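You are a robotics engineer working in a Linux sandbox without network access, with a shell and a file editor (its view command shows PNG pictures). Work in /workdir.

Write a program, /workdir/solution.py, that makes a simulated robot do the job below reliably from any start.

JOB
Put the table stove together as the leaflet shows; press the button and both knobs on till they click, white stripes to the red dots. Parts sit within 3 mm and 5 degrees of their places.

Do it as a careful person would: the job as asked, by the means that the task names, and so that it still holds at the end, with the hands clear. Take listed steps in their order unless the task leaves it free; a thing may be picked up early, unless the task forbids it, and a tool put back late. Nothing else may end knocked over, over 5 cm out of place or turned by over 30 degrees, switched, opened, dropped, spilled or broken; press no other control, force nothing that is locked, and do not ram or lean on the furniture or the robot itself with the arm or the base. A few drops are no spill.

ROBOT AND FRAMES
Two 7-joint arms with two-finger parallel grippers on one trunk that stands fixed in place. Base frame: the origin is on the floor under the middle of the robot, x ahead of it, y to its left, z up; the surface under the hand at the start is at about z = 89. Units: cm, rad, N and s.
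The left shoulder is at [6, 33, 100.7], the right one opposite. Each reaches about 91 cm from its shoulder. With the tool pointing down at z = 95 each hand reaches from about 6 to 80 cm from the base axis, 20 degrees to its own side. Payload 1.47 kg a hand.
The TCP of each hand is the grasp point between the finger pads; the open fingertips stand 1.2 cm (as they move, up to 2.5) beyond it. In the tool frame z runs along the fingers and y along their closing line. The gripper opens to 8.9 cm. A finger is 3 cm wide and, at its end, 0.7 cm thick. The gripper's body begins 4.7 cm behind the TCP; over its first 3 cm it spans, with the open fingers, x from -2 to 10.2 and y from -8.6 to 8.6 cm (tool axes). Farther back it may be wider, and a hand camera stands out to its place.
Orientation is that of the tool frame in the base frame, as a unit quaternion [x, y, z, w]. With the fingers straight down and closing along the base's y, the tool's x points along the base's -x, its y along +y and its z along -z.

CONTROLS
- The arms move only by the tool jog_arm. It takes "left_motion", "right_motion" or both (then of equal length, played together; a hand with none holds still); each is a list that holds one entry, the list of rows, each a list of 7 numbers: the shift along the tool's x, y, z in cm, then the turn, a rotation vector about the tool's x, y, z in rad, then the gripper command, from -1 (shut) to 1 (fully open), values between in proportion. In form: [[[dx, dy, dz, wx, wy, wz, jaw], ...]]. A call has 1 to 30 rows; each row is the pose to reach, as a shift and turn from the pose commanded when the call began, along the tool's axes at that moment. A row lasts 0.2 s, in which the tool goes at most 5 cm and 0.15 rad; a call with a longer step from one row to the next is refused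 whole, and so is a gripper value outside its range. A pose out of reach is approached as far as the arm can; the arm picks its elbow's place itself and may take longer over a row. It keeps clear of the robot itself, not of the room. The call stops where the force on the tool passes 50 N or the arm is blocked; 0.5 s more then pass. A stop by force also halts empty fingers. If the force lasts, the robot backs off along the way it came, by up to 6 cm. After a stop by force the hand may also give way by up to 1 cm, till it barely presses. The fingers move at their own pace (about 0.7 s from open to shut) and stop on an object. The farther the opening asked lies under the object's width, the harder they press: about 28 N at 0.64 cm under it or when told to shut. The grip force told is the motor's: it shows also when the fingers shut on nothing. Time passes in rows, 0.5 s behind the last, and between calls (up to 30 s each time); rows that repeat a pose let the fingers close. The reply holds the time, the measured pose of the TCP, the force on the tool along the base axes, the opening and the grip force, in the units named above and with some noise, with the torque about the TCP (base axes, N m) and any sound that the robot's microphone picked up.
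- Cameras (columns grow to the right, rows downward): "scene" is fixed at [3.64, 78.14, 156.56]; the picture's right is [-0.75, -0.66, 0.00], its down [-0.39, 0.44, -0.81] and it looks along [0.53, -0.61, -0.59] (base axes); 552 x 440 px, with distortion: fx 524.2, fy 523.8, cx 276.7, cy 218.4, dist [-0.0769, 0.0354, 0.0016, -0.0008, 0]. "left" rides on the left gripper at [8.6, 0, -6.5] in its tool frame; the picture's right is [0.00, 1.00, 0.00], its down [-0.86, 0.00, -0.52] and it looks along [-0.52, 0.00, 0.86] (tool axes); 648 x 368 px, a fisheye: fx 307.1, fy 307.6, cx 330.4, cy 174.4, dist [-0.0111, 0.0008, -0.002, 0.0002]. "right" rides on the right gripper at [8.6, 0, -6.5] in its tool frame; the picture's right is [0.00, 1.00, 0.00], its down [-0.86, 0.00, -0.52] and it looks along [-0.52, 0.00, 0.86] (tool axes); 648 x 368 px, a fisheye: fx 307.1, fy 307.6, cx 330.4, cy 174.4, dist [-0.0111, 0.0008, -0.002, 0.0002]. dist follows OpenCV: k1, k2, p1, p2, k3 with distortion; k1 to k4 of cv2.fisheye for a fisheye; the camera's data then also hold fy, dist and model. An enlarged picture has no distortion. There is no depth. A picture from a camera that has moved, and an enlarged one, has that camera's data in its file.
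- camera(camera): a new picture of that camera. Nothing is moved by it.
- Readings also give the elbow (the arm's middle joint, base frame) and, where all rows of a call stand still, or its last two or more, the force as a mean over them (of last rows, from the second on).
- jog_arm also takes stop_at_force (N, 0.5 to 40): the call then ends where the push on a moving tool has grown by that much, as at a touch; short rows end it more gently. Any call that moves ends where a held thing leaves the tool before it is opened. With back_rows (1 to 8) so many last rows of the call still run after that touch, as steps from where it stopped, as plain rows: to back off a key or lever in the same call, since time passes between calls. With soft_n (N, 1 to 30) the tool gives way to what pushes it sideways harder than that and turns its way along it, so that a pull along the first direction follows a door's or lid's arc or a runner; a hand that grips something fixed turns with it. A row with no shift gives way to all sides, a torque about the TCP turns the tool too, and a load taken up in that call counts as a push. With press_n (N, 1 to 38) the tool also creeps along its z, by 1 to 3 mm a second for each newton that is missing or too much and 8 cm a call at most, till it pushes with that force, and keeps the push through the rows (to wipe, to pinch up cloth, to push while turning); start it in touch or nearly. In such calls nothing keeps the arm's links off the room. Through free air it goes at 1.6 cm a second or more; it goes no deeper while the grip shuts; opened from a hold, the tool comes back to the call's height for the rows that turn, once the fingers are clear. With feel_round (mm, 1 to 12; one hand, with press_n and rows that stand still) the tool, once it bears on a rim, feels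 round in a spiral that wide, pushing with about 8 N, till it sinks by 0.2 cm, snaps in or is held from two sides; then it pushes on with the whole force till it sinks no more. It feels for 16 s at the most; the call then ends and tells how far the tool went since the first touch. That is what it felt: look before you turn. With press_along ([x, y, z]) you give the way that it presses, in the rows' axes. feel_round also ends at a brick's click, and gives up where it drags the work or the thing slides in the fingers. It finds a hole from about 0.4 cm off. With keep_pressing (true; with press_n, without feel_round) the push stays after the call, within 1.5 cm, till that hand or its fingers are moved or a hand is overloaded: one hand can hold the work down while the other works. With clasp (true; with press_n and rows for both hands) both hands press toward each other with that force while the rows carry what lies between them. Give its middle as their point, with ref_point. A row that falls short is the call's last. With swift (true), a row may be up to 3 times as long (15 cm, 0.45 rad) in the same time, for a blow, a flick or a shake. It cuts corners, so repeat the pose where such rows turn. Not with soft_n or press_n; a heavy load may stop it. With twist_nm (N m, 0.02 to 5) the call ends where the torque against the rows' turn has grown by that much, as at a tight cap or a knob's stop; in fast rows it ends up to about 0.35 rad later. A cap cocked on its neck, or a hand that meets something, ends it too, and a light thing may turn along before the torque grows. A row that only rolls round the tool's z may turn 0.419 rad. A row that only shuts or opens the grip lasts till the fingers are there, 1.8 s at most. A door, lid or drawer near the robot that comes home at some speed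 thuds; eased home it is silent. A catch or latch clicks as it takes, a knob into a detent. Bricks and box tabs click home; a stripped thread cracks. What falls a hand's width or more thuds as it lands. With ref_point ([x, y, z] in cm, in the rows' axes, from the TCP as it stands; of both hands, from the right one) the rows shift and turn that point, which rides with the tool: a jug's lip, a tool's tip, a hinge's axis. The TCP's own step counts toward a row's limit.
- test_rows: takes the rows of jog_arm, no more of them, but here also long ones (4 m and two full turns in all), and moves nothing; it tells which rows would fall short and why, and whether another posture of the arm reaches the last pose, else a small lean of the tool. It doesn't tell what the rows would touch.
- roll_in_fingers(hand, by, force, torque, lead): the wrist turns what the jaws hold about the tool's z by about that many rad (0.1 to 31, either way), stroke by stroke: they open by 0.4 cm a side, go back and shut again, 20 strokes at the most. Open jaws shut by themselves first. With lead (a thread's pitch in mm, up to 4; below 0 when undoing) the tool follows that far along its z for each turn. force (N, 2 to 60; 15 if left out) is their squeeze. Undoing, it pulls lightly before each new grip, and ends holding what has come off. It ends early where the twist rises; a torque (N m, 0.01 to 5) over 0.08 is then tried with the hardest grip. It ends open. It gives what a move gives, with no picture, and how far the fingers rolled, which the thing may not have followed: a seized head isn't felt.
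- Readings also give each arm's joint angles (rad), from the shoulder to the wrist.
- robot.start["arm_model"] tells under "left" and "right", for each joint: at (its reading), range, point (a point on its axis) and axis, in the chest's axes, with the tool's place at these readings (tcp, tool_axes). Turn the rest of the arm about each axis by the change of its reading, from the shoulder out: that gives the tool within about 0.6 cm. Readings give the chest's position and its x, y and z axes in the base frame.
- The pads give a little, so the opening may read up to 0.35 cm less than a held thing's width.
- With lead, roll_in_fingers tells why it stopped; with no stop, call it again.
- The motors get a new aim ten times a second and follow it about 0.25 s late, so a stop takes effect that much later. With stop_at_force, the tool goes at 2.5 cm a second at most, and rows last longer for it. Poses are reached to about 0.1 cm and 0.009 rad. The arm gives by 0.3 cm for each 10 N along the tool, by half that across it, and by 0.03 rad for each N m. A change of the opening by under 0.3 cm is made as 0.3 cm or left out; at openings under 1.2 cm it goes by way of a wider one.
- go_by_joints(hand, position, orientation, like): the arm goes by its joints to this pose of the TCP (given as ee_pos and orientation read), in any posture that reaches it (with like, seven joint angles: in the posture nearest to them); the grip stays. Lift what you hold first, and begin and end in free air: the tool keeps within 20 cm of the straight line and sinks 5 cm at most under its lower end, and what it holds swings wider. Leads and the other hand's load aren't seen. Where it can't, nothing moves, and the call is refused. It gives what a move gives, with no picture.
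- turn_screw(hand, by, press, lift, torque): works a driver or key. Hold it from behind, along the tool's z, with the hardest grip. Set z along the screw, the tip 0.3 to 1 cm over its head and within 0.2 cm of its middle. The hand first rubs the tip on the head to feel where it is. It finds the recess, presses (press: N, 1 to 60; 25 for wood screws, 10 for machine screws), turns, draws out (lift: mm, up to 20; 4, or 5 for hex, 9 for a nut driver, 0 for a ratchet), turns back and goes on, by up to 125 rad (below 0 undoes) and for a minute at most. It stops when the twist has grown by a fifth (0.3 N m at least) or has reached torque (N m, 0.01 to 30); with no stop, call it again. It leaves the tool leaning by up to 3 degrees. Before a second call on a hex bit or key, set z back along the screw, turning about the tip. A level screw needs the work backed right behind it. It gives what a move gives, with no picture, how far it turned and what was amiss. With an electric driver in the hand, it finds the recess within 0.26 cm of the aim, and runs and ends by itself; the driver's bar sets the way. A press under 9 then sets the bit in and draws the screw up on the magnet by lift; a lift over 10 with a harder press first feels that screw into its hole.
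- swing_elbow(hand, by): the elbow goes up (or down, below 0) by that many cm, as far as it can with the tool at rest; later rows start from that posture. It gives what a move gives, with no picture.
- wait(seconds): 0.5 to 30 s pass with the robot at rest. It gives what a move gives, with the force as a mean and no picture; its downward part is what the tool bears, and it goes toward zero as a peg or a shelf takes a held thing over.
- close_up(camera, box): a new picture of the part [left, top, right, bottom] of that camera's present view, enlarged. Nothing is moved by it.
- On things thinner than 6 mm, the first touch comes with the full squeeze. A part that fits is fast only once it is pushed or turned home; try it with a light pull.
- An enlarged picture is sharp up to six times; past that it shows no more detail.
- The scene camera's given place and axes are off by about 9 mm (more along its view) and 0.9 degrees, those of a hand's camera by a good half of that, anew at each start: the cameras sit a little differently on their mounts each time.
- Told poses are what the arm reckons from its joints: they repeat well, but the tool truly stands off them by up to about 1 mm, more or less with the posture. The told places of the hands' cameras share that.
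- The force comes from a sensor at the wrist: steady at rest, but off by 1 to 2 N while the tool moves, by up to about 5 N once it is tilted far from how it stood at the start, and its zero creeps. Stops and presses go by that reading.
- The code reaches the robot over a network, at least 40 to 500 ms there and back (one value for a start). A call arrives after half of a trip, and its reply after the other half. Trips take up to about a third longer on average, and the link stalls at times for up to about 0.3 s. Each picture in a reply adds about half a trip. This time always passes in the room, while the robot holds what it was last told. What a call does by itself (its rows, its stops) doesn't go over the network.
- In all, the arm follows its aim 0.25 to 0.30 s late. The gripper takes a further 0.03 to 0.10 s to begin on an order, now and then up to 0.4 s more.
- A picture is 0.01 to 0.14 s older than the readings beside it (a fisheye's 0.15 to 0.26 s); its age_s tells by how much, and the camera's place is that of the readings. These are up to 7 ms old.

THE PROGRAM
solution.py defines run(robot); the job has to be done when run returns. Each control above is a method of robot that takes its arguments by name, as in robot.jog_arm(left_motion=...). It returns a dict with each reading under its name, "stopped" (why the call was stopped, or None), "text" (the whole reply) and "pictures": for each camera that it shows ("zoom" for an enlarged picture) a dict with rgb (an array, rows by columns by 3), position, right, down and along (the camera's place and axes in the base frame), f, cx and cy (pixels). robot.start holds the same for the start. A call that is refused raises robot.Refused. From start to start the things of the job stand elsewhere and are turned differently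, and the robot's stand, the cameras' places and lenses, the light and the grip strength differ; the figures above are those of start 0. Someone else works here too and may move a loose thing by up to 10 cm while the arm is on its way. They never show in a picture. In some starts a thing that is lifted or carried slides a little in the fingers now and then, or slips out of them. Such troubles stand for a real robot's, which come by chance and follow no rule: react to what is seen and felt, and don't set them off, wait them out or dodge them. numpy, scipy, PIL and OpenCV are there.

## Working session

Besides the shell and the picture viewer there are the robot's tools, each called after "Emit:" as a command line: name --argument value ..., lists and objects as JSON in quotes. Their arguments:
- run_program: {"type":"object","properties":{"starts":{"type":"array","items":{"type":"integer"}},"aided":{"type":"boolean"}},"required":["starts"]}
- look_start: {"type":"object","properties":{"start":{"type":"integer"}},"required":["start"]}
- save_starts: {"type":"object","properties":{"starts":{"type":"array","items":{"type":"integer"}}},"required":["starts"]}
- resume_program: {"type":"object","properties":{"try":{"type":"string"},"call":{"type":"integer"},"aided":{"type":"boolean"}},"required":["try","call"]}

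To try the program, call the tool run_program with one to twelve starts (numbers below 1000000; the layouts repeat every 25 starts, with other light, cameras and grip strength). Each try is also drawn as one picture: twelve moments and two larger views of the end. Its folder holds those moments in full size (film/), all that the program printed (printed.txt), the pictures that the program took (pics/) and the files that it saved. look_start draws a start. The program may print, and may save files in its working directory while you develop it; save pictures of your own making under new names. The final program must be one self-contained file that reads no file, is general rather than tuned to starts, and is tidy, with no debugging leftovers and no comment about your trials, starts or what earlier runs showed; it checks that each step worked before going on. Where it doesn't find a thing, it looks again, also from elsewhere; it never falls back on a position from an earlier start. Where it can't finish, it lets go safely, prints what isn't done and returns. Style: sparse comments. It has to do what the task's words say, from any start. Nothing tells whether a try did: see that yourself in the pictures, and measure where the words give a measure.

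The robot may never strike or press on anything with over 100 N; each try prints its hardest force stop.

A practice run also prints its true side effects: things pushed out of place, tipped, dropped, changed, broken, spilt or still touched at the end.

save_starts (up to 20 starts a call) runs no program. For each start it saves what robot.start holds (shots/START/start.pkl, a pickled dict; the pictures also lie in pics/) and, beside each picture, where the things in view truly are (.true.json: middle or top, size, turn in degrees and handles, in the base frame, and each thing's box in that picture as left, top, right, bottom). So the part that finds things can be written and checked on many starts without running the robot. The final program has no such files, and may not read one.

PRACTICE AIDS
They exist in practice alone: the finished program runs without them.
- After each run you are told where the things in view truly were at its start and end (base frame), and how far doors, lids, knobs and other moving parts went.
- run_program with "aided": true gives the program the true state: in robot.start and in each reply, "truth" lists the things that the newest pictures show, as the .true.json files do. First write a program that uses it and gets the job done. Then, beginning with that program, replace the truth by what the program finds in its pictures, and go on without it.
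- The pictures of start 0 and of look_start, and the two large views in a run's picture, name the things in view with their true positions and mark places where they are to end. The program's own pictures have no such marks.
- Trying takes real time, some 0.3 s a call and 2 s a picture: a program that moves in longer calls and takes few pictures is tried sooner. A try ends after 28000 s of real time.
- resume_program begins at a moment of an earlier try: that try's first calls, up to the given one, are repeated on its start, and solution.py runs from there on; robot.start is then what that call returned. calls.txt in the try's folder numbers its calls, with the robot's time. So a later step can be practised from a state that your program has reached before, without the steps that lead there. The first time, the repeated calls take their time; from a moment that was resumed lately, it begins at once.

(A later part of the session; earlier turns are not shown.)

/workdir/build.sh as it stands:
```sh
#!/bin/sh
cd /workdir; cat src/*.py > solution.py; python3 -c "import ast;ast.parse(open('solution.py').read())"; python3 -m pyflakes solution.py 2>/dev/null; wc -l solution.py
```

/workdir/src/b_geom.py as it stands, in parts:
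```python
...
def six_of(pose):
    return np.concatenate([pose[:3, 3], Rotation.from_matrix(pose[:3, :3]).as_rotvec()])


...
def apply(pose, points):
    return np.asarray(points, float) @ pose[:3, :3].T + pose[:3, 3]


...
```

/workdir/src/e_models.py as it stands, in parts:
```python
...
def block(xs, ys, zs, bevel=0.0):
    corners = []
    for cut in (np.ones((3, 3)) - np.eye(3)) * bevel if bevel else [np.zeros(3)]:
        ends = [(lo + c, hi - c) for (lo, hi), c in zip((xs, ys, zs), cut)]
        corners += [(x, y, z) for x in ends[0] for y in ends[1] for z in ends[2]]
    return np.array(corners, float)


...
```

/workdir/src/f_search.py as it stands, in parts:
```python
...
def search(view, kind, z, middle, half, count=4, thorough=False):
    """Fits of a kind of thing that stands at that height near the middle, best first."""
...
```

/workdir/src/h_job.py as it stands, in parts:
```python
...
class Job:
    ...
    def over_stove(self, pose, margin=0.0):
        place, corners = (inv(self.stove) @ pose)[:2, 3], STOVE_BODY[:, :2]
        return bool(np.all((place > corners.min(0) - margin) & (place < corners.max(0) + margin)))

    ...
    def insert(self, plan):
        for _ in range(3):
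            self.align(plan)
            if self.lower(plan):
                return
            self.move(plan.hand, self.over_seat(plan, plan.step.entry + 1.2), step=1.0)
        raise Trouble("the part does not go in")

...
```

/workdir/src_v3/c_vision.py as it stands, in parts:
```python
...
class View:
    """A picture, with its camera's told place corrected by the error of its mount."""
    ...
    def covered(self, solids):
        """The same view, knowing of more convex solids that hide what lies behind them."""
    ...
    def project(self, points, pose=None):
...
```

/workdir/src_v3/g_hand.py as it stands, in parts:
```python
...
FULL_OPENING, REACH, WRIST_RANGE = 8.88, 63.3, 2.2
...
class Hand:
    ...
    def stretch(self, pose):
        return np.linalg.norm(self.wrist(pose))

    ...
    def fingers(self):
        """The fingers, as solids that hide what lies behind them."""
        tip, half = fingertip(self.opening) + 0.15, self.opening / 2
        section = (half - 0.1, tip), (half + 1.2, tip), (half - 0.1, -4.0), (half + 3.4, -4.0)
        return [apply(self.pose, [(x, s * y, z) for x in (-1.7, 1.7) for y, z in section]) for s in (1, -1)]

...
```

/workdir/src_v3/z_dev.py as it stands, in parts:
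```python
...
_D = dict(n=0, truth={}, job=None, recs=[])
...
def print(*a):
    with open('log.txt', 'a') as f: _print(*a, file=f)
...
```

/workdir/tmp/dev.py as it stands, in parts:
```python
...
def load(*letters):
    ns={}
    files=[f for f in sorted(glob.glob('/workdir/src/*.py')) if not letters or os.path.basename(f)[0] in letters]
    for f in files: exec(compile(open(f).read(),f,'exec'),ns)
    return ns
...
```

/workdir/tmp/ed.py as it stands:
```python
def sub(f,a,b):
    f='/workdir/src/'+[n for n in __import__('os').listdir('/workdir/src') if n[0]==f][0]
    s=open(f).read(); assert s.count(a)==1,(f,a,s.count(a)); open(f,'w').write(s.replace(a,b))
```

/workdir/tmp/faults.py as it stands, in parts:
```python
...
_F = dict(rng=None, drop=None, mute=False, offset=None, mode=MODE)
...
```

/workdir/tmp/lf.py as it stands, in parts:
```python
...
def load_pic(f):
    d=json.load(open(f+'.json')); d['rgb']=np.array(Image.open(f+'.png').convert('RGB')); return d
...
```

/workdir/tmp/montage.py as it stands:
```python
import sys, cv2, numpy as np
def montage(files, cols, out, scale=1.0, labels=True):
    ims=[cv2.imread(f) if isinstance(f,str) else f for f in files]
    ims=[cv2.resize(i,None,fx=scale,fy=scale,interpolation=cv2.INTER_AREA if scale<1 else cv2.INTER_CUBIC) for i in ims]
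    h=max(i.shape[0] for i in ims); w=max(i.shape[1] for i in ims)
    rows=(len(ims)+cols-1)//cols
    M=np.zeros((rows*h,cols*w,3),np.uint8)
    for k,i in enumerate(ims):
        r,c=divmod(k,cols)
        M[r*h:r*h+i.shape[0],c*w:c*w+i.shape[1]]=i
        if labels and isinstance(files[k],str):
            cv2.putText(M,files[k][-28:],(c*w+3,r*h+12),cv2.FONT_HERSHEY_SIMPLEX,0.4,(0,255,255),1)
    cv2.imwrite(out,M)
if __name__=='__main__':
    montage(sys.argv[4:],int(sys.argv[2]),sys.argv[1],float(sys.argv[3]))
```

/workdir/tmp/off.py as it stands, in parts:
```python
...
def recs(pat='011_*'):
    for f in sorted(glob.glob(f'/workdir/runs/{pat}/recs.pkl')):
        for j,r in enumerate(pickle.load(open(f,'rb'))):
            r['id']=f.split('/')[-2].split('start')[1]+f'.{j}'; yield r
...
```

View /workdir/runs/025_start15/film.png

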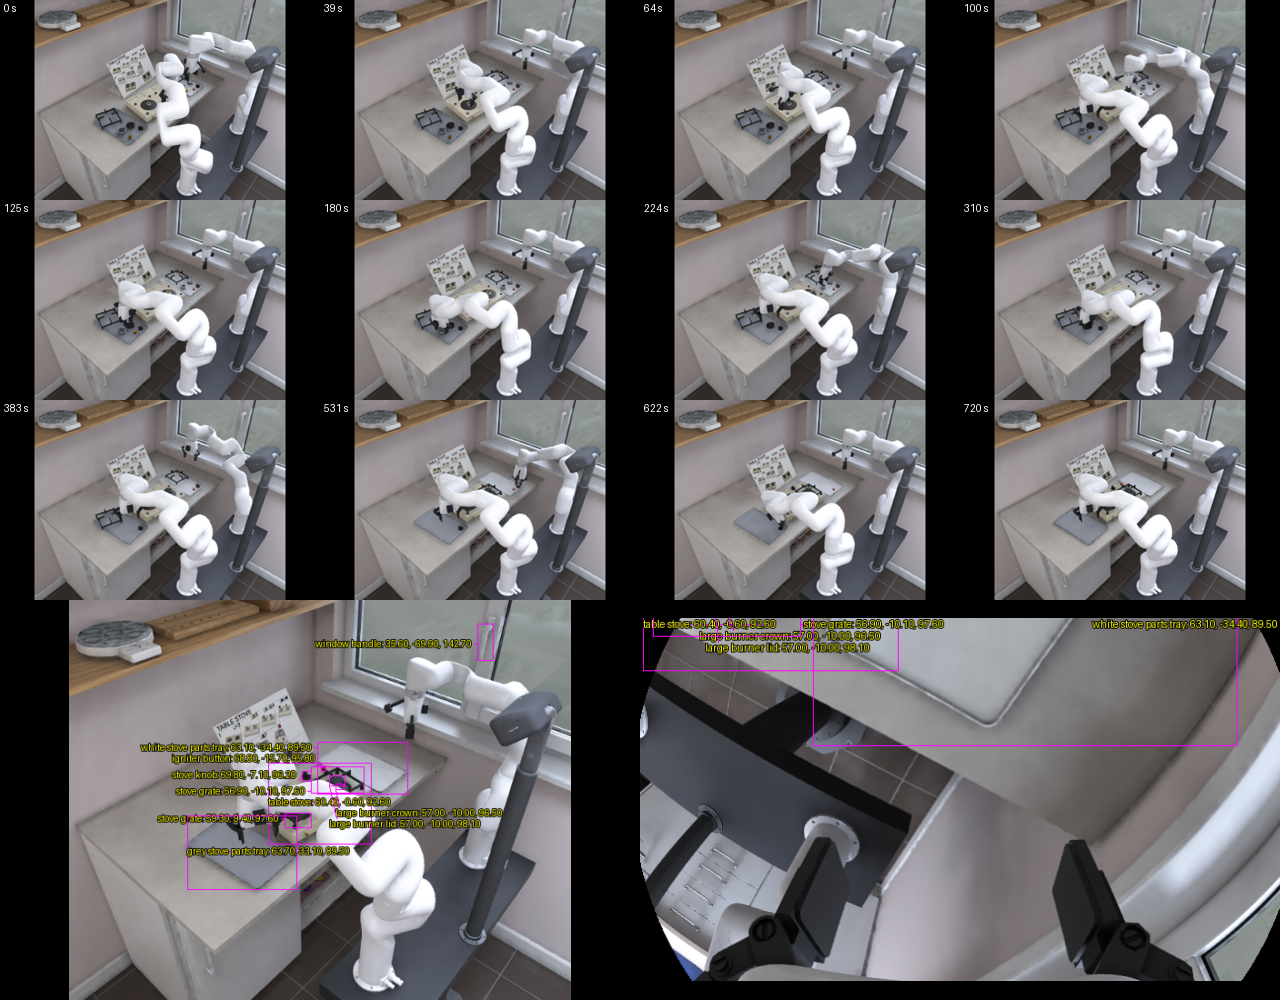

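```bash
cd /workdir && grep -h ' stove ' runs/025_start*/log.txt | grep -v STEP | cut -c1-80 | paste - - | head -30; ls runs/025_start15/dev_*stove* runs/025_start40/dev_*stove*; python3 tmp/montage.py tmp/m.png 3 0.8 $(ls runs/025_start15/dev_*stove* | tail -2) runs/025_start15/pics/38[5-9]_zoom.png runs/025_start15/pics/42[0-5]_zoom.png
```

```text
 stove 1.0 0.33 [-0.075 -0.204 -0.037 -0.     0.     0.004]	 stove 1.0 0.35 [-0.013  0.151  0.005  0.001  0.    -0.004]
 stove 0.98 0.35 [-0.083  0.017  0.007  0.001  0.     0.   ]	 stove 0.98 0.44 [ 0.155 -0.157  0.028  0.001 -0.     0.004]
 stove 0.98 0.4 [-0.072  0.166 -0.012  0.001  0.    -0.004]	 stove 0.99 0.47 [ 0.142 -0.168  0.005  0.    -0.     0.004]
 stove 1.0 0.44 [-0.064  0.032 -0.026 -0.    -0.     0.   ]	 stove 1.0 0.37 [ 0.025  0.153  0.009  0.    -0.    -0.004]
 stove 1.0 0.4 [ 0.011 -0.002 -0.012  0.    -0.    -0.   ]	 stove 0.73 0.21 [-0.039 -0.241  0.02  -0.001 -0.     0.002]
 stove 0.94 0.09 [-0.045  0.129  0.009  0.    -0.    -0.001]	 stove 0.93 0.17 [-0.042 -0.137 -0.014  0.     0.     0.001]
 stove 0.98 0.36 [-0.129  0.03  -0.001  0.     0.001  0.002]	 stove 0.99 0.38 [ 0.086 -0.038  0.018  0.    -0.    -0.002]
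 stove 0.95 0.42 [-0.043  0.    -0.009 -0.001 -0.     0.   ]	 stove 0.99 0.48 [-0.035  0.04  -0.008  0.001 -0.     0.002]
 stove 0.97 0.41 [ 0.044 -0.068 -0.004 -0.001 -0.    -0.001]	 stove 0.99 0.51 [-0.03   0.056 -0.005  0.001 -0.     0.002]
 stove 1.0 0.42 [ 0.003 -0.014 -0.025  0.    -0.    -0.   ]	 stove 1.0 0.42 [-0.031  0.03  -0.022 -0.     0.    -0.   ]
 stove 1.0 0.42 [ 0.115 -0.044  0.046 -0.001 -0.    -0.002]	 stove 0.98 0.15 [-0.059  0.026 -0.002  0.     0.     0.001]
 stove 0.8 0.12 [ 0.044 -0.056 -0.006 -0.     0.     0.002]	 stove 0.99 0.18 [-0.08   0.03  -0.016  0.     0.     0.   ]
runs/025_start15/dev_334_stove.jpg
runs/025_start40/dev_360_stove.jpg[ WARN:0@0.015] global loadsave.cpp:275 findDecoder imread_('runs/025_start15/pics/38[5-9]_zoom.png'): can't open/read file: check file path/integrity
Traceback (most recent call last):
  File "/workdir/tmp/montage.py", line 15, in <module>
    montage(sys.argv[4:],int(sys.argv[2]),sys.argv[1],float(sys.argv[3]))
    ~~~~~~~^^^^^^^^^^^^^^^^^^^^^^^^^^^^^^^^^^^^^^^^^^^^^^^^^^^^^^^^^^^^^^
  File "/workdir/tmp/montage.py", line 4, in montage
    ims=[cv2.resize(i,None,fx=scale,fy=scale,interpolation=cv2.INTER_AREA if scale<1 else cv2.INTER_CUBIC) for i in ims]
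         ~~~~~~~~~~^^^^^^^^^^^^^^^^^^^^^^^^^^^^^^^^^^^^^^^^^^^^^^^^^^^^^^^^^^^^^^^^^^^^^^^^^^^^^^^^^^^^^^^
cv2.error: OpenCV(4.12.0) /io/opencv/modules/imgproc/src/resize.cpp:4208: error: (-215:Assertion failed) !ssize.empty() in function 'resize'
```

View /workdir/tmp/m.png

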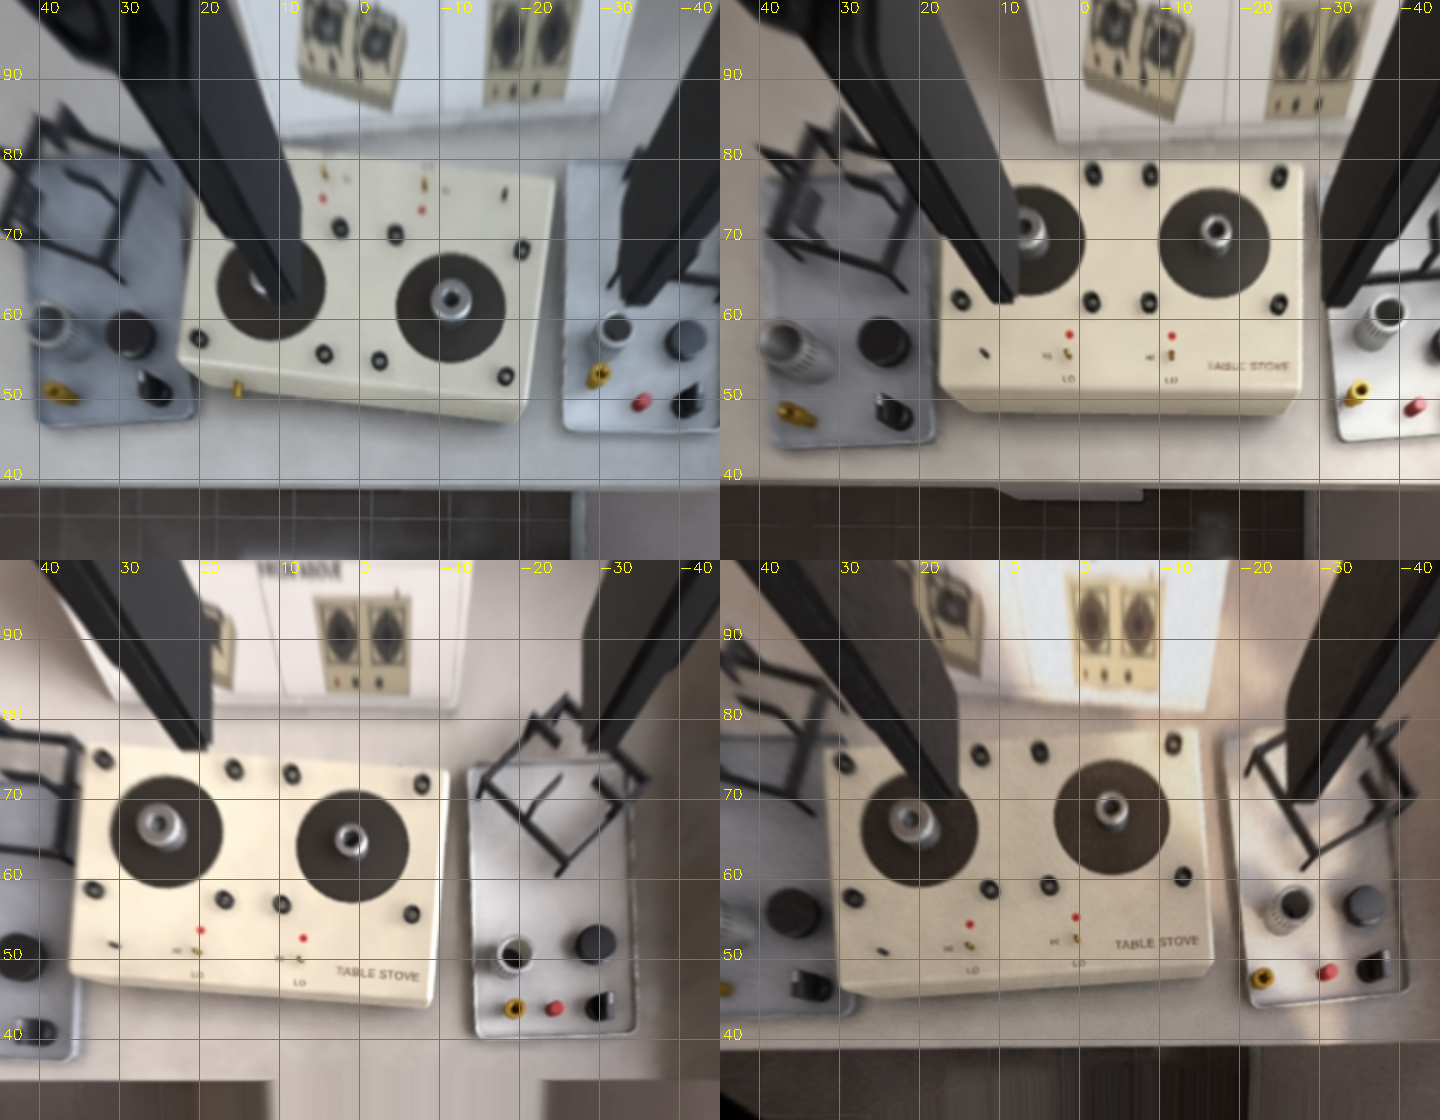

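```bash
cd /workdir && ls runs/025_start15/pics | tail -5; python3 tmp/montage.py tmp/m.png 2 1.1 runs/025_start15/dev_334_stove.jpg runs/025_start40/dev_360_stove.jpg
```

```text
474_zoom.png
475_zoom.json
475_zoom.png
485_zoom.json
485_zoom.png
```

View /workdir/tmp/m.png

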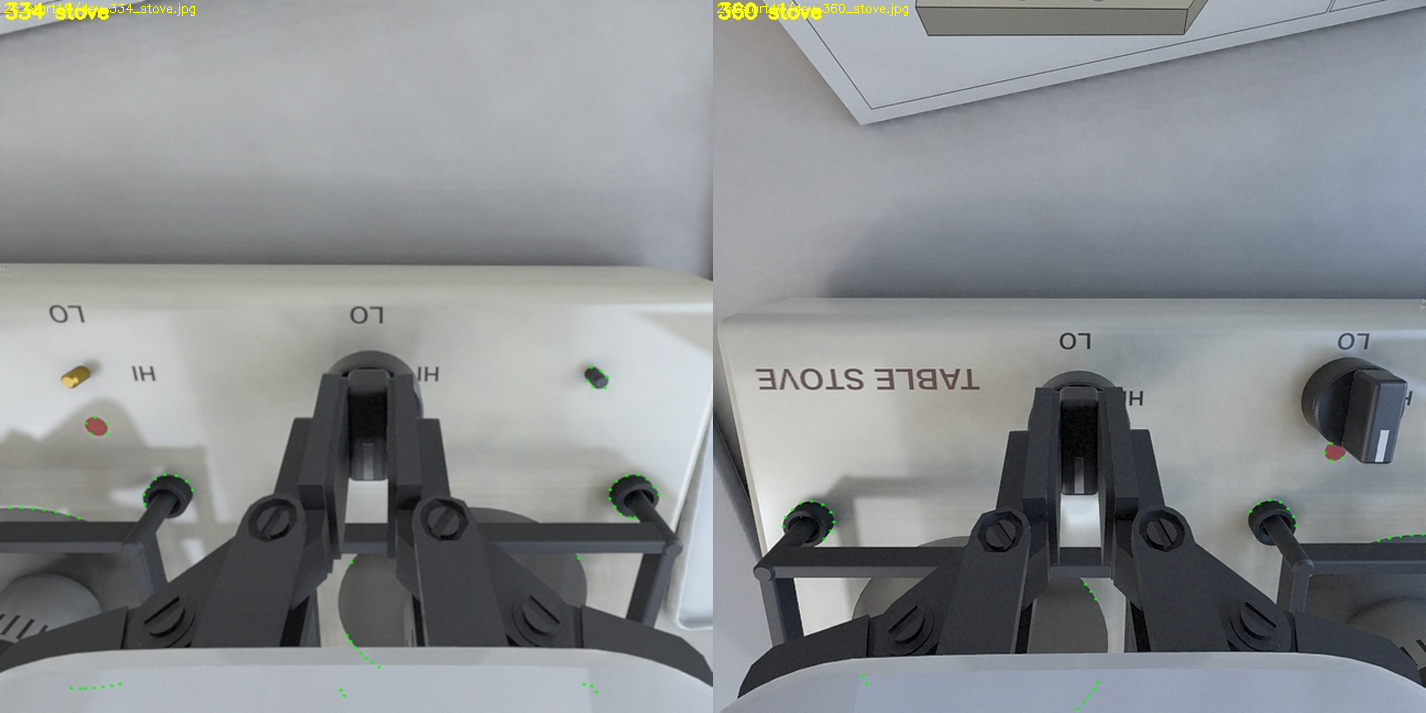

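```bash
cd /workdir/tmp && cat > body.py <<'E'
from lf import *
import scipy
R=[r for r in recs('025_start15') if r['what']=='held']
print(len(R),[ (r['kind'],r['n']) for r in R][-8:])
# picture 334 in dev numbering; find the matching zoom by its camera
fs=sorted(glob.glob('/workdir/runs/025_start15/pics/*_zoom.json'))
ref=cv2.imread('/workdir/runs/025_start15/dev_334_stove.jpg').astype(float)
best=min(fs,key=lambda f: np.abs((cv2.imread(f[:-5]+'.png')/255.)**.7*255-ref).mean() if cv2.imread(f[:-5]+'.png').shape==ref.shape else 1e9); print(best)
v=View(load_pic(best[:-5]))
n=int(best.split('/')[-1][:3])
import re
print([l[:200] for l in open('/workdir/runs/025_start15/calls.txt') if re.match(rf'\s*({n-2}|{n-1}|{n})\b',l)])
print(v.size,v.focal,v.middle,six_of(v.pose))
E
python3 body.py; python3 - <<'E'
import sys; sys.path.insert(0,'/workdir/tmp')
from lf import *
from types import SimpleNamespace as NS
for s in (0,5,10):
  start=pickle.load(open(f'/workdir/shots/{s}/start.pkl','rb'))
  ims=[]
  for name in ('left','right'):
    h=Hand(NS(start=start),name); v=h.lens
    im=cv2.resize(v.rgb[:,:,::-1],None,fx=2,fy=2)
    for x,c in ((2.5,(0,0,255)),(3.5,(0,255,0)),(4.5,(255,0,0))):
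        uv=v.project(apply(h.pose,[(x,y,-4.7) for y in np.arange(-5,5.1,.5)]))*2
        for u in uv: cv2.circle(im,(int(u[0]),int(u[1])),2,c,-1)
    ims.append(im[400:])
  cv2.imwrite(f'/workdir/tmp/b{s}.png',np.vstack(ims))
cv2.imwrite('/workdir/tmp/m.png',np.vstack([cv2.imread(f'/workdir/tmp/b{s}.png') for s in (0,5)]))
E
```

```text
27 [('knob', 330), ('knob', 333), ('knob', 361), ('knob', 364), ('knob', 383), ('knob', 386), ('button', 421), ('button', 424)]
/workdir/runs/025_start15/pics/379_zoom.json
['377 620.1 s jog_arm\n', '378 620.2 s close_up\n', '379 622.1 s jog_arm\n']
[648 648] [387.5 387.5] [355.9 299.8] [ 76.96   -8.2   108.81    1.914  -2.157  -0.383]
```

View /workdir/tmp/m.png

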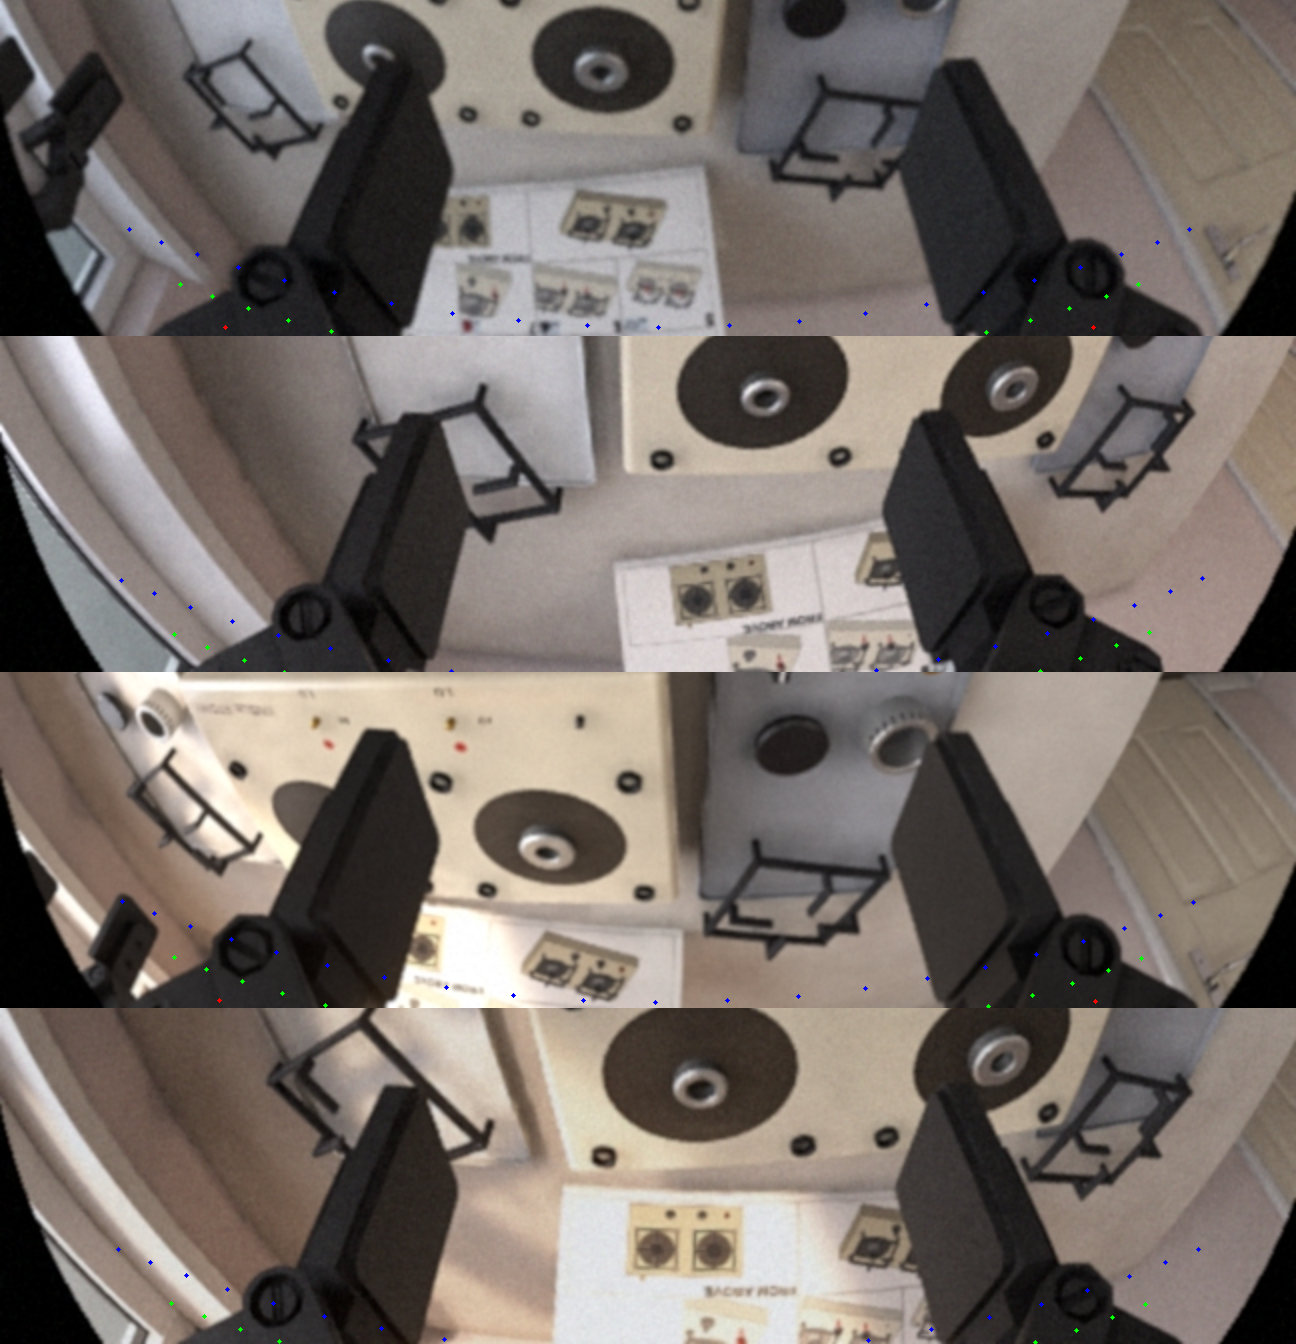

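```bash
cd /workdir/tmp && python3 - <<'E'
from ed import sub
sub('g','''    def fingers(self):
        """The fingers, as solids that hide what lies behind them."""
''','''    def solids(self):
        """The fingers and the gripper's body, which hide what lies behind them."""
''')
sub('g','''        return [apply(self.pose, [(x, s * y, z) for x in (-1.7, 1.7) for y, z in section]) for s in (1, -1)]
''','''        fingers = [[(x, s * y, z) for x in (-1.7, 1.7) for y, z in section] for s in (1, -1)]
        return [apply(self.pose, solid) for solid in fingers + [block((-2, 4.5), (-5, 5), (-5.5, -4.7))]]
''')
sub('g','view.covered(self.fingers())','view.covered(self.solids())')
E
cd .. && cat faulty.sh tmp/faults.py
```

```text
#!/bin/sh
cd /workdir; ./build.sh; sed "s/MODE/'$1'/" tmp/faults.py >> solution.py


# practice-only fault injection
_F = dict(rng=None, drop=None, mute=False, offset=None, mode=MODE)
_jog, _do, _see = Hand.jog, Job.do, Job.see_held
def _fjog(self, rows, **options):
    if _F['drop'] is not None and self.jaw == -1 and self.opening > 0.3 and not options and len(rows) > 4:
        _F['drop'] -= 1
        if _F['drop'] < 0:
            _F['drop'] = None
            k = int(_F['rng'].integers(2, len(rows) - 1)); jaw = 2 * (self.opening + 0.7) / FULL_OPENING - 1
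            full = [[float(v) for v in r] + [-1.0 if i < k else float(jaw)] for i, r in enumerate(rows[:k + 2])]
            self.robot.jog_arm(**{f"{self.name}_motion": [full]})
            self.state = self.robot.jog_arm(**{f"{self.name}_motion": [[[0.0] * 6 + [-1.0]] * 2]})
            self.state = dict(self.state, stopped='INJECTED slip')
            print('INJECT drop at', self.pose[:3, 3], 'stove', (inv(_D['job'].stove) @ self.pose)[:3, 3])
            return
    _jog(self, rows, **options)
def _fdo(self, step):
    if _F['rng'] is None: _F['rng'] = np.random.default_rng(int(abs(self.stove[0, 3] * 1e4)))
    r = _F['rng']
    if 'drop' in _F['mode']: _F['drop'] = 0 if 'seat' not in _F['mode'] else None
    if 'mute' in _F['mode']: _F['mute'] = step.clicks and r.random() < 0.7; print('INJECT mute', _F['mute']) if step.clicks else 0
    _F['seat'] = 'seat' in _F['mode']
    if 'offset' in _F['mode']: _F['offset'] = ring(r.uniform(0.2, 0.8), 0, n=24)[r.integers(24)]
    try: return _do(self, step)
    except Trouble as t: print('GAVE UP', t); self.skipped.append(step)
_ptc = Hand.press_till_click
def _fptc(self, most):
    if _F['mute'] and self.opening > 0.3: return
    _ptc(self, most)
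Hand.press_till_click = _fptc
_lower = Job.lower
def _flower(self, plan):
    if _F.get('seat'):
        _F['seat'] = False; h = plan.hand; r = _F['rng']
        h.go(shifted(h.aim, *ring(r.uniform(0.4, 1.6), 0, n=24)[r.integers(24)])); h.set_opening(plan.kind.width + 0.7); h.set_opening(0)
        print('INJECT drop over seat'); raise Trouble('INJECTED')
    if _F['offset'] is not None:
        print('INJECT offset', _F['offset']); plan.held = inv(plan.hand.eye) @ shifted(plan.carried, *_F['offset']); _F['offset'] = None
    return _lower(self, plan)
def _fassemble(self):
    self.skipped = []
    self.prepare()
    while self.todo:
        note("step", self.todo[0])
        if not self.do(self.todo[0]): print('DOUBTFUL')
        s = self.todo.pop(0)
        if s not in self.skipped: self.done.append(s)
Hand.jog, Job.do, Job.lower, Job.assemble = _fjog, _fdo, _flower, _fassemble
```

```bash
cd /workdir && cat >> tmp/faults.py <<'E'
_far = re.search(r'far(\d+)', _F['mode'])
if _far:
    _reaches = Hand.reaches
    def _freaches(self, pose):
        job = _D['job']
        return _reaches(self, pose) and not (job.over_stove(pose, 3) and self.stretch(pose) > REACH - int(_far.group(1)))
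    Hand.reaches = _freaches
E
./faulty.sh "far7 mute"
```

```text
1384 solution.py
```

Emit:
run_program --starts '[65,90,115]' --aided true

```text
start 65: the program ran to its end; ended at 678 s after 412 calls; force stops 0; side effects: none; picture: runs/026_start65/film.png
truly, at the start (base frame, cm): table stove middle [60.4, -0.6, 92.6], turned 83.0 degrees; brass mixing tube middle [49.8, 37.6, 90.5], turned -86.0 degrees; large burner crown middle [57.3, 37.5, 90.9], turned -86.0 degrees; large burner lid middle [57.4, 29.5, 90.1], turned -55.0 degrees; stove grate middle [73.5, 35.5, 91.8], turned 70.0 degrees; brass mixing tube middle [52.3, -28.2, 90.5], turned -111.0 degrees; small burner crown middle [57.1, -29.5, 90.9], turned -90.0 degrees; small burner lid middle [57.1, -39.1, 90.1], turned -90.0 degrees; stove grate middle [70.3, -37.8, 92.0], turned -98.0 degrees; stove knob middle [50.6, 26.6, 90.6], turned -86.0 degrees; stove knob middle [49.6, -39.8, 90.6], turned -90.0 degrees; igniter button middle [49.6, -34.0, 90.1], turned -90.0 degrees
truly, at the end (base frame, cm): table stove middle [60.4, -0.6, 92.6], turned 83.0 degrees; large burner crown middle [57.0, -10.1, 96.5], turned 133.0 degrees; large burner lid middle [57.0, -10.1, 98.1], turned -61.0 degrees; stove grate middle [59.2, 9.4, 97.6], turned 83.0 degrees; small burner crown middle [59.3, 9.4, 96.5], turned -52.0 degrees; small burner lid middle [59.3, 9.4, 98.1], turned -7.0 degrees; stove grate middle [57.0, -10.1, 97.6], turned -97.0 degrees; stove knob middle [71.1, 3.5, 96.3], turned 84.0 degrees; stove knob middle [69.8, -7.1, 96.2], turned 83.0 degrees; igniter button middle [68.8, -15.7, 95.8], turned -97.0 degrees; white stove parts tray middle [63.1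, -34.4, 89.5], turned -90.0 degrees; grey stove parts tray middle [63.7, 33.1, 89.5], turned -86.0 degrees

start 90: the program ran to its end; ended at 664 s after 436 calls; force stops 0; side effects: none; picture: runs/026_start90/film.png
truly, at the start (base frame, cm): table stove middle [60.4, -0.6, 92.6], turned 83.0 degrees; brass mixing tube middle [49.8, 37.6, 90.5], turned -86.0 degrees; large burner crown middle [57.3, 37.5, 90.9], turned -86.0 degrees; large burner lid middle [57.4, 29.5, 90.1], turned -55.0 degrees; stove grate middle [73.5, 35.5, 91.8], turned 70.0 degrees; brass mixing tube middle [52.3, -28.2, 90.5], turned -111.0 degrees; small burner crown middle [57.1, -29.5, 90.9], turned -90.0 degrees; small burner lid middle [57.1, -39.1, 90.1], turned -90.0 degrees; stove grate middle [70.3, -37.8, 92.0], turned -98.0 degrees; stove knob middle [50.6, 26.6, 90.6], turned -86.0 degrees; stove knob middle [49.6, -39.8, 90.6], turned -90.0 degrees; igniter button middle [49.6, -34.0, 90.1], turned -90.0 degrees
truly, at the end (base frame, cm): table stove middle [60.4, -0.6, 92.6], turned 83.0 degrees; large burner crown middle [56.9, -10.1, 96.5], turned -167.0 degrees; stove grate middle [59.3, 9.4, 97.6], turned 83.0 degrees; small burner crown middle [59.3, 9.4, 96.5], turned -52.0 degrees; small burner lid middle [59.3, 9.4, 98.1], turned -14.0 degrees; stove grate middle [57.0, -10.1, 97.6], turned -97.0 degrees; stove knob middle [71.1, 3.6, 96.2], turned 84.0 degrees; stove knob middle [69.8, -7.1, 96.2], turned 83.0 degrees; igniter button middle [68.8, -15.7, 95.9], turned -95.0 degrees; white stove parts tray middle [63.1, -34.4, 89.5], turned -90.0 degrees; grey stove parts tray middle [63.7, 33.1, 89.5], turned -86.0 degrees

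start 115: the program ran to its end; ended at 761 s after 428 calls; force stops 0; side effects: none; picture: runs/026_start115/film.png
truly, at the start (base frame, cm): table stove middle [60.4, -0.6, 92.6], turned 83.0 degrees; brass mixing tube middle [49.8, 37.6, 90.5], turned -86.0 degrees; large burner crown middle [57.3, 37.5, 90.9], turned -86.0 degrees; large burner lid middle [57.4, 29.5, 90.1], turned -55.0 degrees; stove grate middle [73.5, 35.5, 91.8], turned 70.0 degrees; brass mixing tube middle [52.3, -28.2, 90.5], turned -111.0 degrees; small burner crown middle [57.1, -29.5, 90.9], turned -90.0 degrees; small burner lid middle [57.1, -39.1, 90.1], turned -90.0 degrees; stove grate middle [70.3, -37.8, 92.0], turned -98.0 degrees; stove knob middle [50.6, 26.6, 90.6], turned -86.0 degrees; stove knob middle [49.6, -39.8, 90.6], turned -90.0 degrees; igniter button middle [49.6, -34.0, 90.1], turned -90.0 degrees
truly, at the end (base frame, cm): table stove middle [60.4, -0.6, 92.6], turned 83.0 degrees; large burner crown middle [57.0, -10.1, 96.5], turned -167.0 degrees; large burner lid middle [57.0, -10.2, 98.1], turned -76.0 degrees; stove grate middle [59.2, 9.4, 97.6], turned 84.0 degrees; small burner crown middle [59.3, 9.4, 96.5], turned -52.0 degrees; small burner lid middle [59.3, 9.4, 98.1], turned -7.0 degrees; stove grate middle [57.0, -10.0, 97.6], turned -97.0 degrees; stove knob middle [71.1, 3.6, 96.2], turned 83.0 degrees; stove knob middle [69.8, -7.1, 96.2], turned 83.0 degrees; igniter button middle [68.8, -15.7, 95.8], turned -96.0 degrees; white stove parts tray middle [63.1, -34.4, 89.5], turned -90.0 degrees; grey stove parts tray middle [63.7, 33.1, 89.5], turned -86.0 degrees
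```

```bash
cd /workdir && python3 tmp/brief.py runs/026_* | cut -c1-420; grep -h 'gripped' runs/026_start90/log.txt; sed -n '/STEP large lid/,/STEP small lid/p' runs/026_start90/log.txt | cut -c1-220
```

```text
== runs/026_start115

tube on the stove's left call 38: s e0.89 e0.97 E0.96 G(gap1.07) L-0.022 C0.82 
tube on the stove's right call 66: s e0.93 e0.97 E0.99 G(gap3.37) L-0.006 C0.88 
large crown on the stove's left call 93: s e0.79 e0.75 E0.97 G(gap1.67) L0.09 C0.75 
small crown on the stove's right call 120: s e0.78 e0.77 E0.92 G(gap2.68) L0.066 C0.7 
large lid on the stove's left call 150: s e0.86 e0.79 E0.84 G(gap2.19) L0.013 C0.75 
small lid on the stove's right call 175: s e0.89 e0.85 E0.89 G(gap1.54) L0.037 C0.74 
grate on the stove's left call 205: s e0.96 e0.99 E1.0 G(gap11.27) L0.007 C0.84 
grate on the stove's right call 238: s e0.98 e0.96 E0.98 G(gap13.74) L0.044 C0.84 
knob on the stove's left call 264: {INJECT mute False} s e0.91 e0.94 E0.99 G(gap2.19) L0.004 s e1.0 e0.86 E0.99 G(gap3.12) L0.588 F0.043 {pull 0.01 [-0.6  1.2 -1.7]} C0.84 
knob on the stove's right call 321: {INJECT mute True} s e0.92 e0.88 E0.95 G(gap1.28) L-0.039 s e0.96 e0.42 s e0.97 e0.79 E0.95 G(gap4.99) L0.595 F0.227 {pull 0.68 [ 0.1 -0.3 -0.1]} {385 jog_arm ['heard: snap']} {thumbed left True [0.077 0.008 0.067] [ 1.1 -0.3  1.2]} C0.8 
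button on the stove's left call 389: {INJECT mute True} s e0.92 e0.9 E0.91 G(gap8.92) L0.178 {pull 0.51 [0.4 0.9 0.3]} {422 jog_arm ['heard: snap']} {thumbed right True [0.1   0.036 0.092] [0.2 1.2 1.2]} C0.95 {All parts are on.} {END calls 428 cpu 43.6 elbow 22.6}
== runs/026_start65

tube on the stove's left call 38: s e0.95 e0.97 E0.99 G(gap1.57) L0.003 C0.82 
tube on the stove's right call 67: s e0.9 e0.96 E0.98 G(gap3.24) L0.03 C0.89 
large crown on the stove's left call 94: s e0.78 e0.72 E0.93 G(gap1.29) L0.04 C0.69 
small crown on the stove's right call 123: s e0.74 e0.73 E0.9 G(gap2.81) L0.101 C0.68 
large lid on the stove's left call 151: s e0.88 e0.84 E0.88 G(gap1.31) L0.024 C0.78 
small lid on the stove's right call 175: s e0.95 e0.8 E0.91 G(gap1.39) L0.017 C0.68 
grate on the stove's left call 204: s e1.0 e0.99 E1.0 G(gap11.24) L-0.006 C0.87 
grate on the stove's right call 236: s e1.0 e0.99 E0.99 G(gap13.89) L0.046 C0.89 
knob on the stove's left call 263: {INJECT mute False} s e0.93 e0.94 E0.99 G(gap2.34) L-0.058 s e0.9 e0.9 E0.97 G(gap3.32) L0.261 {311 jog_arm ['heard: snap']} {pull 0.0 [-1.   0.1 -2.7]} C0.8 
knob on the stove's right call 318: {INJECT mute True} s e0.85 e0.87 E0.94 G(gap1.41) L0.049 s e0.99 e0.8 E0.99 G(gap5.0) L0.637 F0.141 {pull 0.02 [-0.5 -0.6  0.1]} C1.0 
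button on the stove's left call 372: {INJECT mute False} s e0.75 e0.87 E0.85 G(gap9.09) L0.143 {403 jog_arm ['heard: snap']} {pull 0.0 [-0.6  0.3 -2.4]} C0.87 {All parts are on.} {END calls 412 cpu 41.6 elbow 21.3}
== runs/026_start90

tube on the stove's left call 37: s e0.91 e0.97 E0.98 G(gap1.6) L0.013 C0.86 
tube on the stove's right call 64: s e0.93 e0.97 E0.98 G(gap3.35) L0.03 C0.93 
large crown on the stove's left call 91: s e0.8 e0.76 E0.96 G(gap1.76) L0.07 C0.74 
small crown on the stove's right call 118: s e0.82 e0.75 E0.77 G(gap2.64) L0.086 C0.7 
large lid on the stove's left call 146: s e0.84 e0.79 E0.85 G(gap1.29) L-0.006 C0.82 
small lid on the stove's right call 170: s e0.91 e0.86 E0.91 G(gap1.36) {186 jog_arm ['stopped in row 6 (right hand): the held thing left the tool; the commanded pose is now the measu} <[57.0, -10.1, 98.1] -65.0 0> <[55.2, -40.7, 90.1] -97.0 0> {small lid on the stove's right: the right hand stopped short: stopped in row 6 (right hand): the held thing le} s e0.9 e0.86 E0.92 G(gap1.31) L-0.007 C0.78 
grate on the stove's left call 216: s e0.95 e0.99 E0.99 G(gap11.21) L-0.019 C0.85 
grate on the stove's right call 246: s e0.99 e0.98 E0.99 G(gap13.76) L-0.016 C0.85 
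knob on the stove's left call 275: {INJECT mute False} s e0.91 e0.94 E0.99 G(gap2.2) L-0.047 s e0.9 e0.88 E0.96 G(gap3.24) L0.527 F0.144 {327 jog_arm ['heard: snap']} {pull 0.0 [-0.5 -0.3 -1.7]} C0.98 
knob on the stove's right call 334: {INJECT mute True} s e0.89 e0.88 E0.98 G(gap1.2) L0.077 s e1.0 e0.83 E0.97 G(gap5.07) L0.503 F0.014 {pull 0.83 [0.3 0.4 0.4]} {389 jog_arm ['heard: snap']} {thumbed left True [0.063 0.003 0.168] [0.6 0.2 1.6]} C0.83 
button on the stove's left call 393: {INJECT mute True} s e0.91 e0.91 E0.92 G(gap8.91) L0.142 {pull 0.52 [ 0.2 -0.2  0.1]} {423 jog_arm ['heard: snap']} {thumbed right False [0.118 0.072 0.176] [1.4 0.  2.3]} C0.95 {DOUBTFUL} {All parts are on.} {END calls 436 cpu 46.5 elbow 22.6}
 gripped right w 2.24 F 27.7 turn -0.37 lean 0.00 gap 1.6
 gripped left w 2.24 F 28.5 turn -0.11 lean 0.10 gap 3.35
 gripped left w 5.54 F 27.2 turn 0.70 lean 0.39 gap 1.76
 gripped right w 4.36 F 27.4 turn -0.07 lean 0.44 gap 2.64
 gripped left w 5.81 F 28.0 turn -0.45 lean 0.40 gap 1.29
 gripped right w 4.69 F 28.4 turn -0.67 lean 0.45 gap 1.36
 gripped right w 4.65 F 27.1 turn -0.64 lean 0.45 gap 1.31
 gripped right w 0.59 F 27.8 turn -0.06 lean 0.00 gap 11.21
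 gripped left w 0.59 F 28.2 turn -0.42 lean 0.06 gap 13.76
 gripped right w 1.19 F 27.8 turn 0.15 lean 0.00 gap 2.2
 gripped right w 1.19 F 27.3 turn 2.12 lean 0.55 gap 3.24
 gripped left w 1.19 F 28.1 turn 0.22 lean 0.00 gap 1.2
 gripped left w 1.19 F 28.1 turn -1.75 lean 0.60 gap 5.07
 gripped right w 1.82 F 27.8 turn 0.02 lean 0.35 gap 8.91
STEP large lid on the stove's left call 146 t 219.2
 survey 1.00(57.4,29.4,89.3)
 examine 0.84 [57.42 29.48 89.45]
 examine 0.79 [57.43 29.46 89.47]
 examined 0.85 [57.412 29.472 89.438 -0.002  0.007  0.   ] TRUE d=[-0.017  0.026 -0.088] yaw 35.0 tilt 0
 gripped left w 5.81 F 28.0 turn -0.45 lean 0.40 gap 1.29
 held 0.94 0.94 [ 0.047  0.081  0.056  0.015 -0.003 -0.   ] w 5.81 TRUE d=[-0.031 -0.007 -0.024] yaw 36.0 tilt 1
 held 0.97 0.97 [-0.001 -0.003 -0.035  0.001 -0.006  0.   ] w 5.78 TRUE d=[ 0.039 -0.017 -0.023] yaw 24.0 tilt 0
 stove 0.98 0.34 [-0.07   0.02   0.019  0.     0.    -0.   ]
 lowered [-0.002 -0.043 -0.006] F [-0.1  1.1  1.8] w 5.78
 check 0.82 [-0.028  0.047  0.004  0.     0.001 -0.   ] TRUE d=[ 0.037 -0.041 -0.088] yaw 25.0 tilt 0
STEP small lid on the stove's right call 170 t 255.5
```

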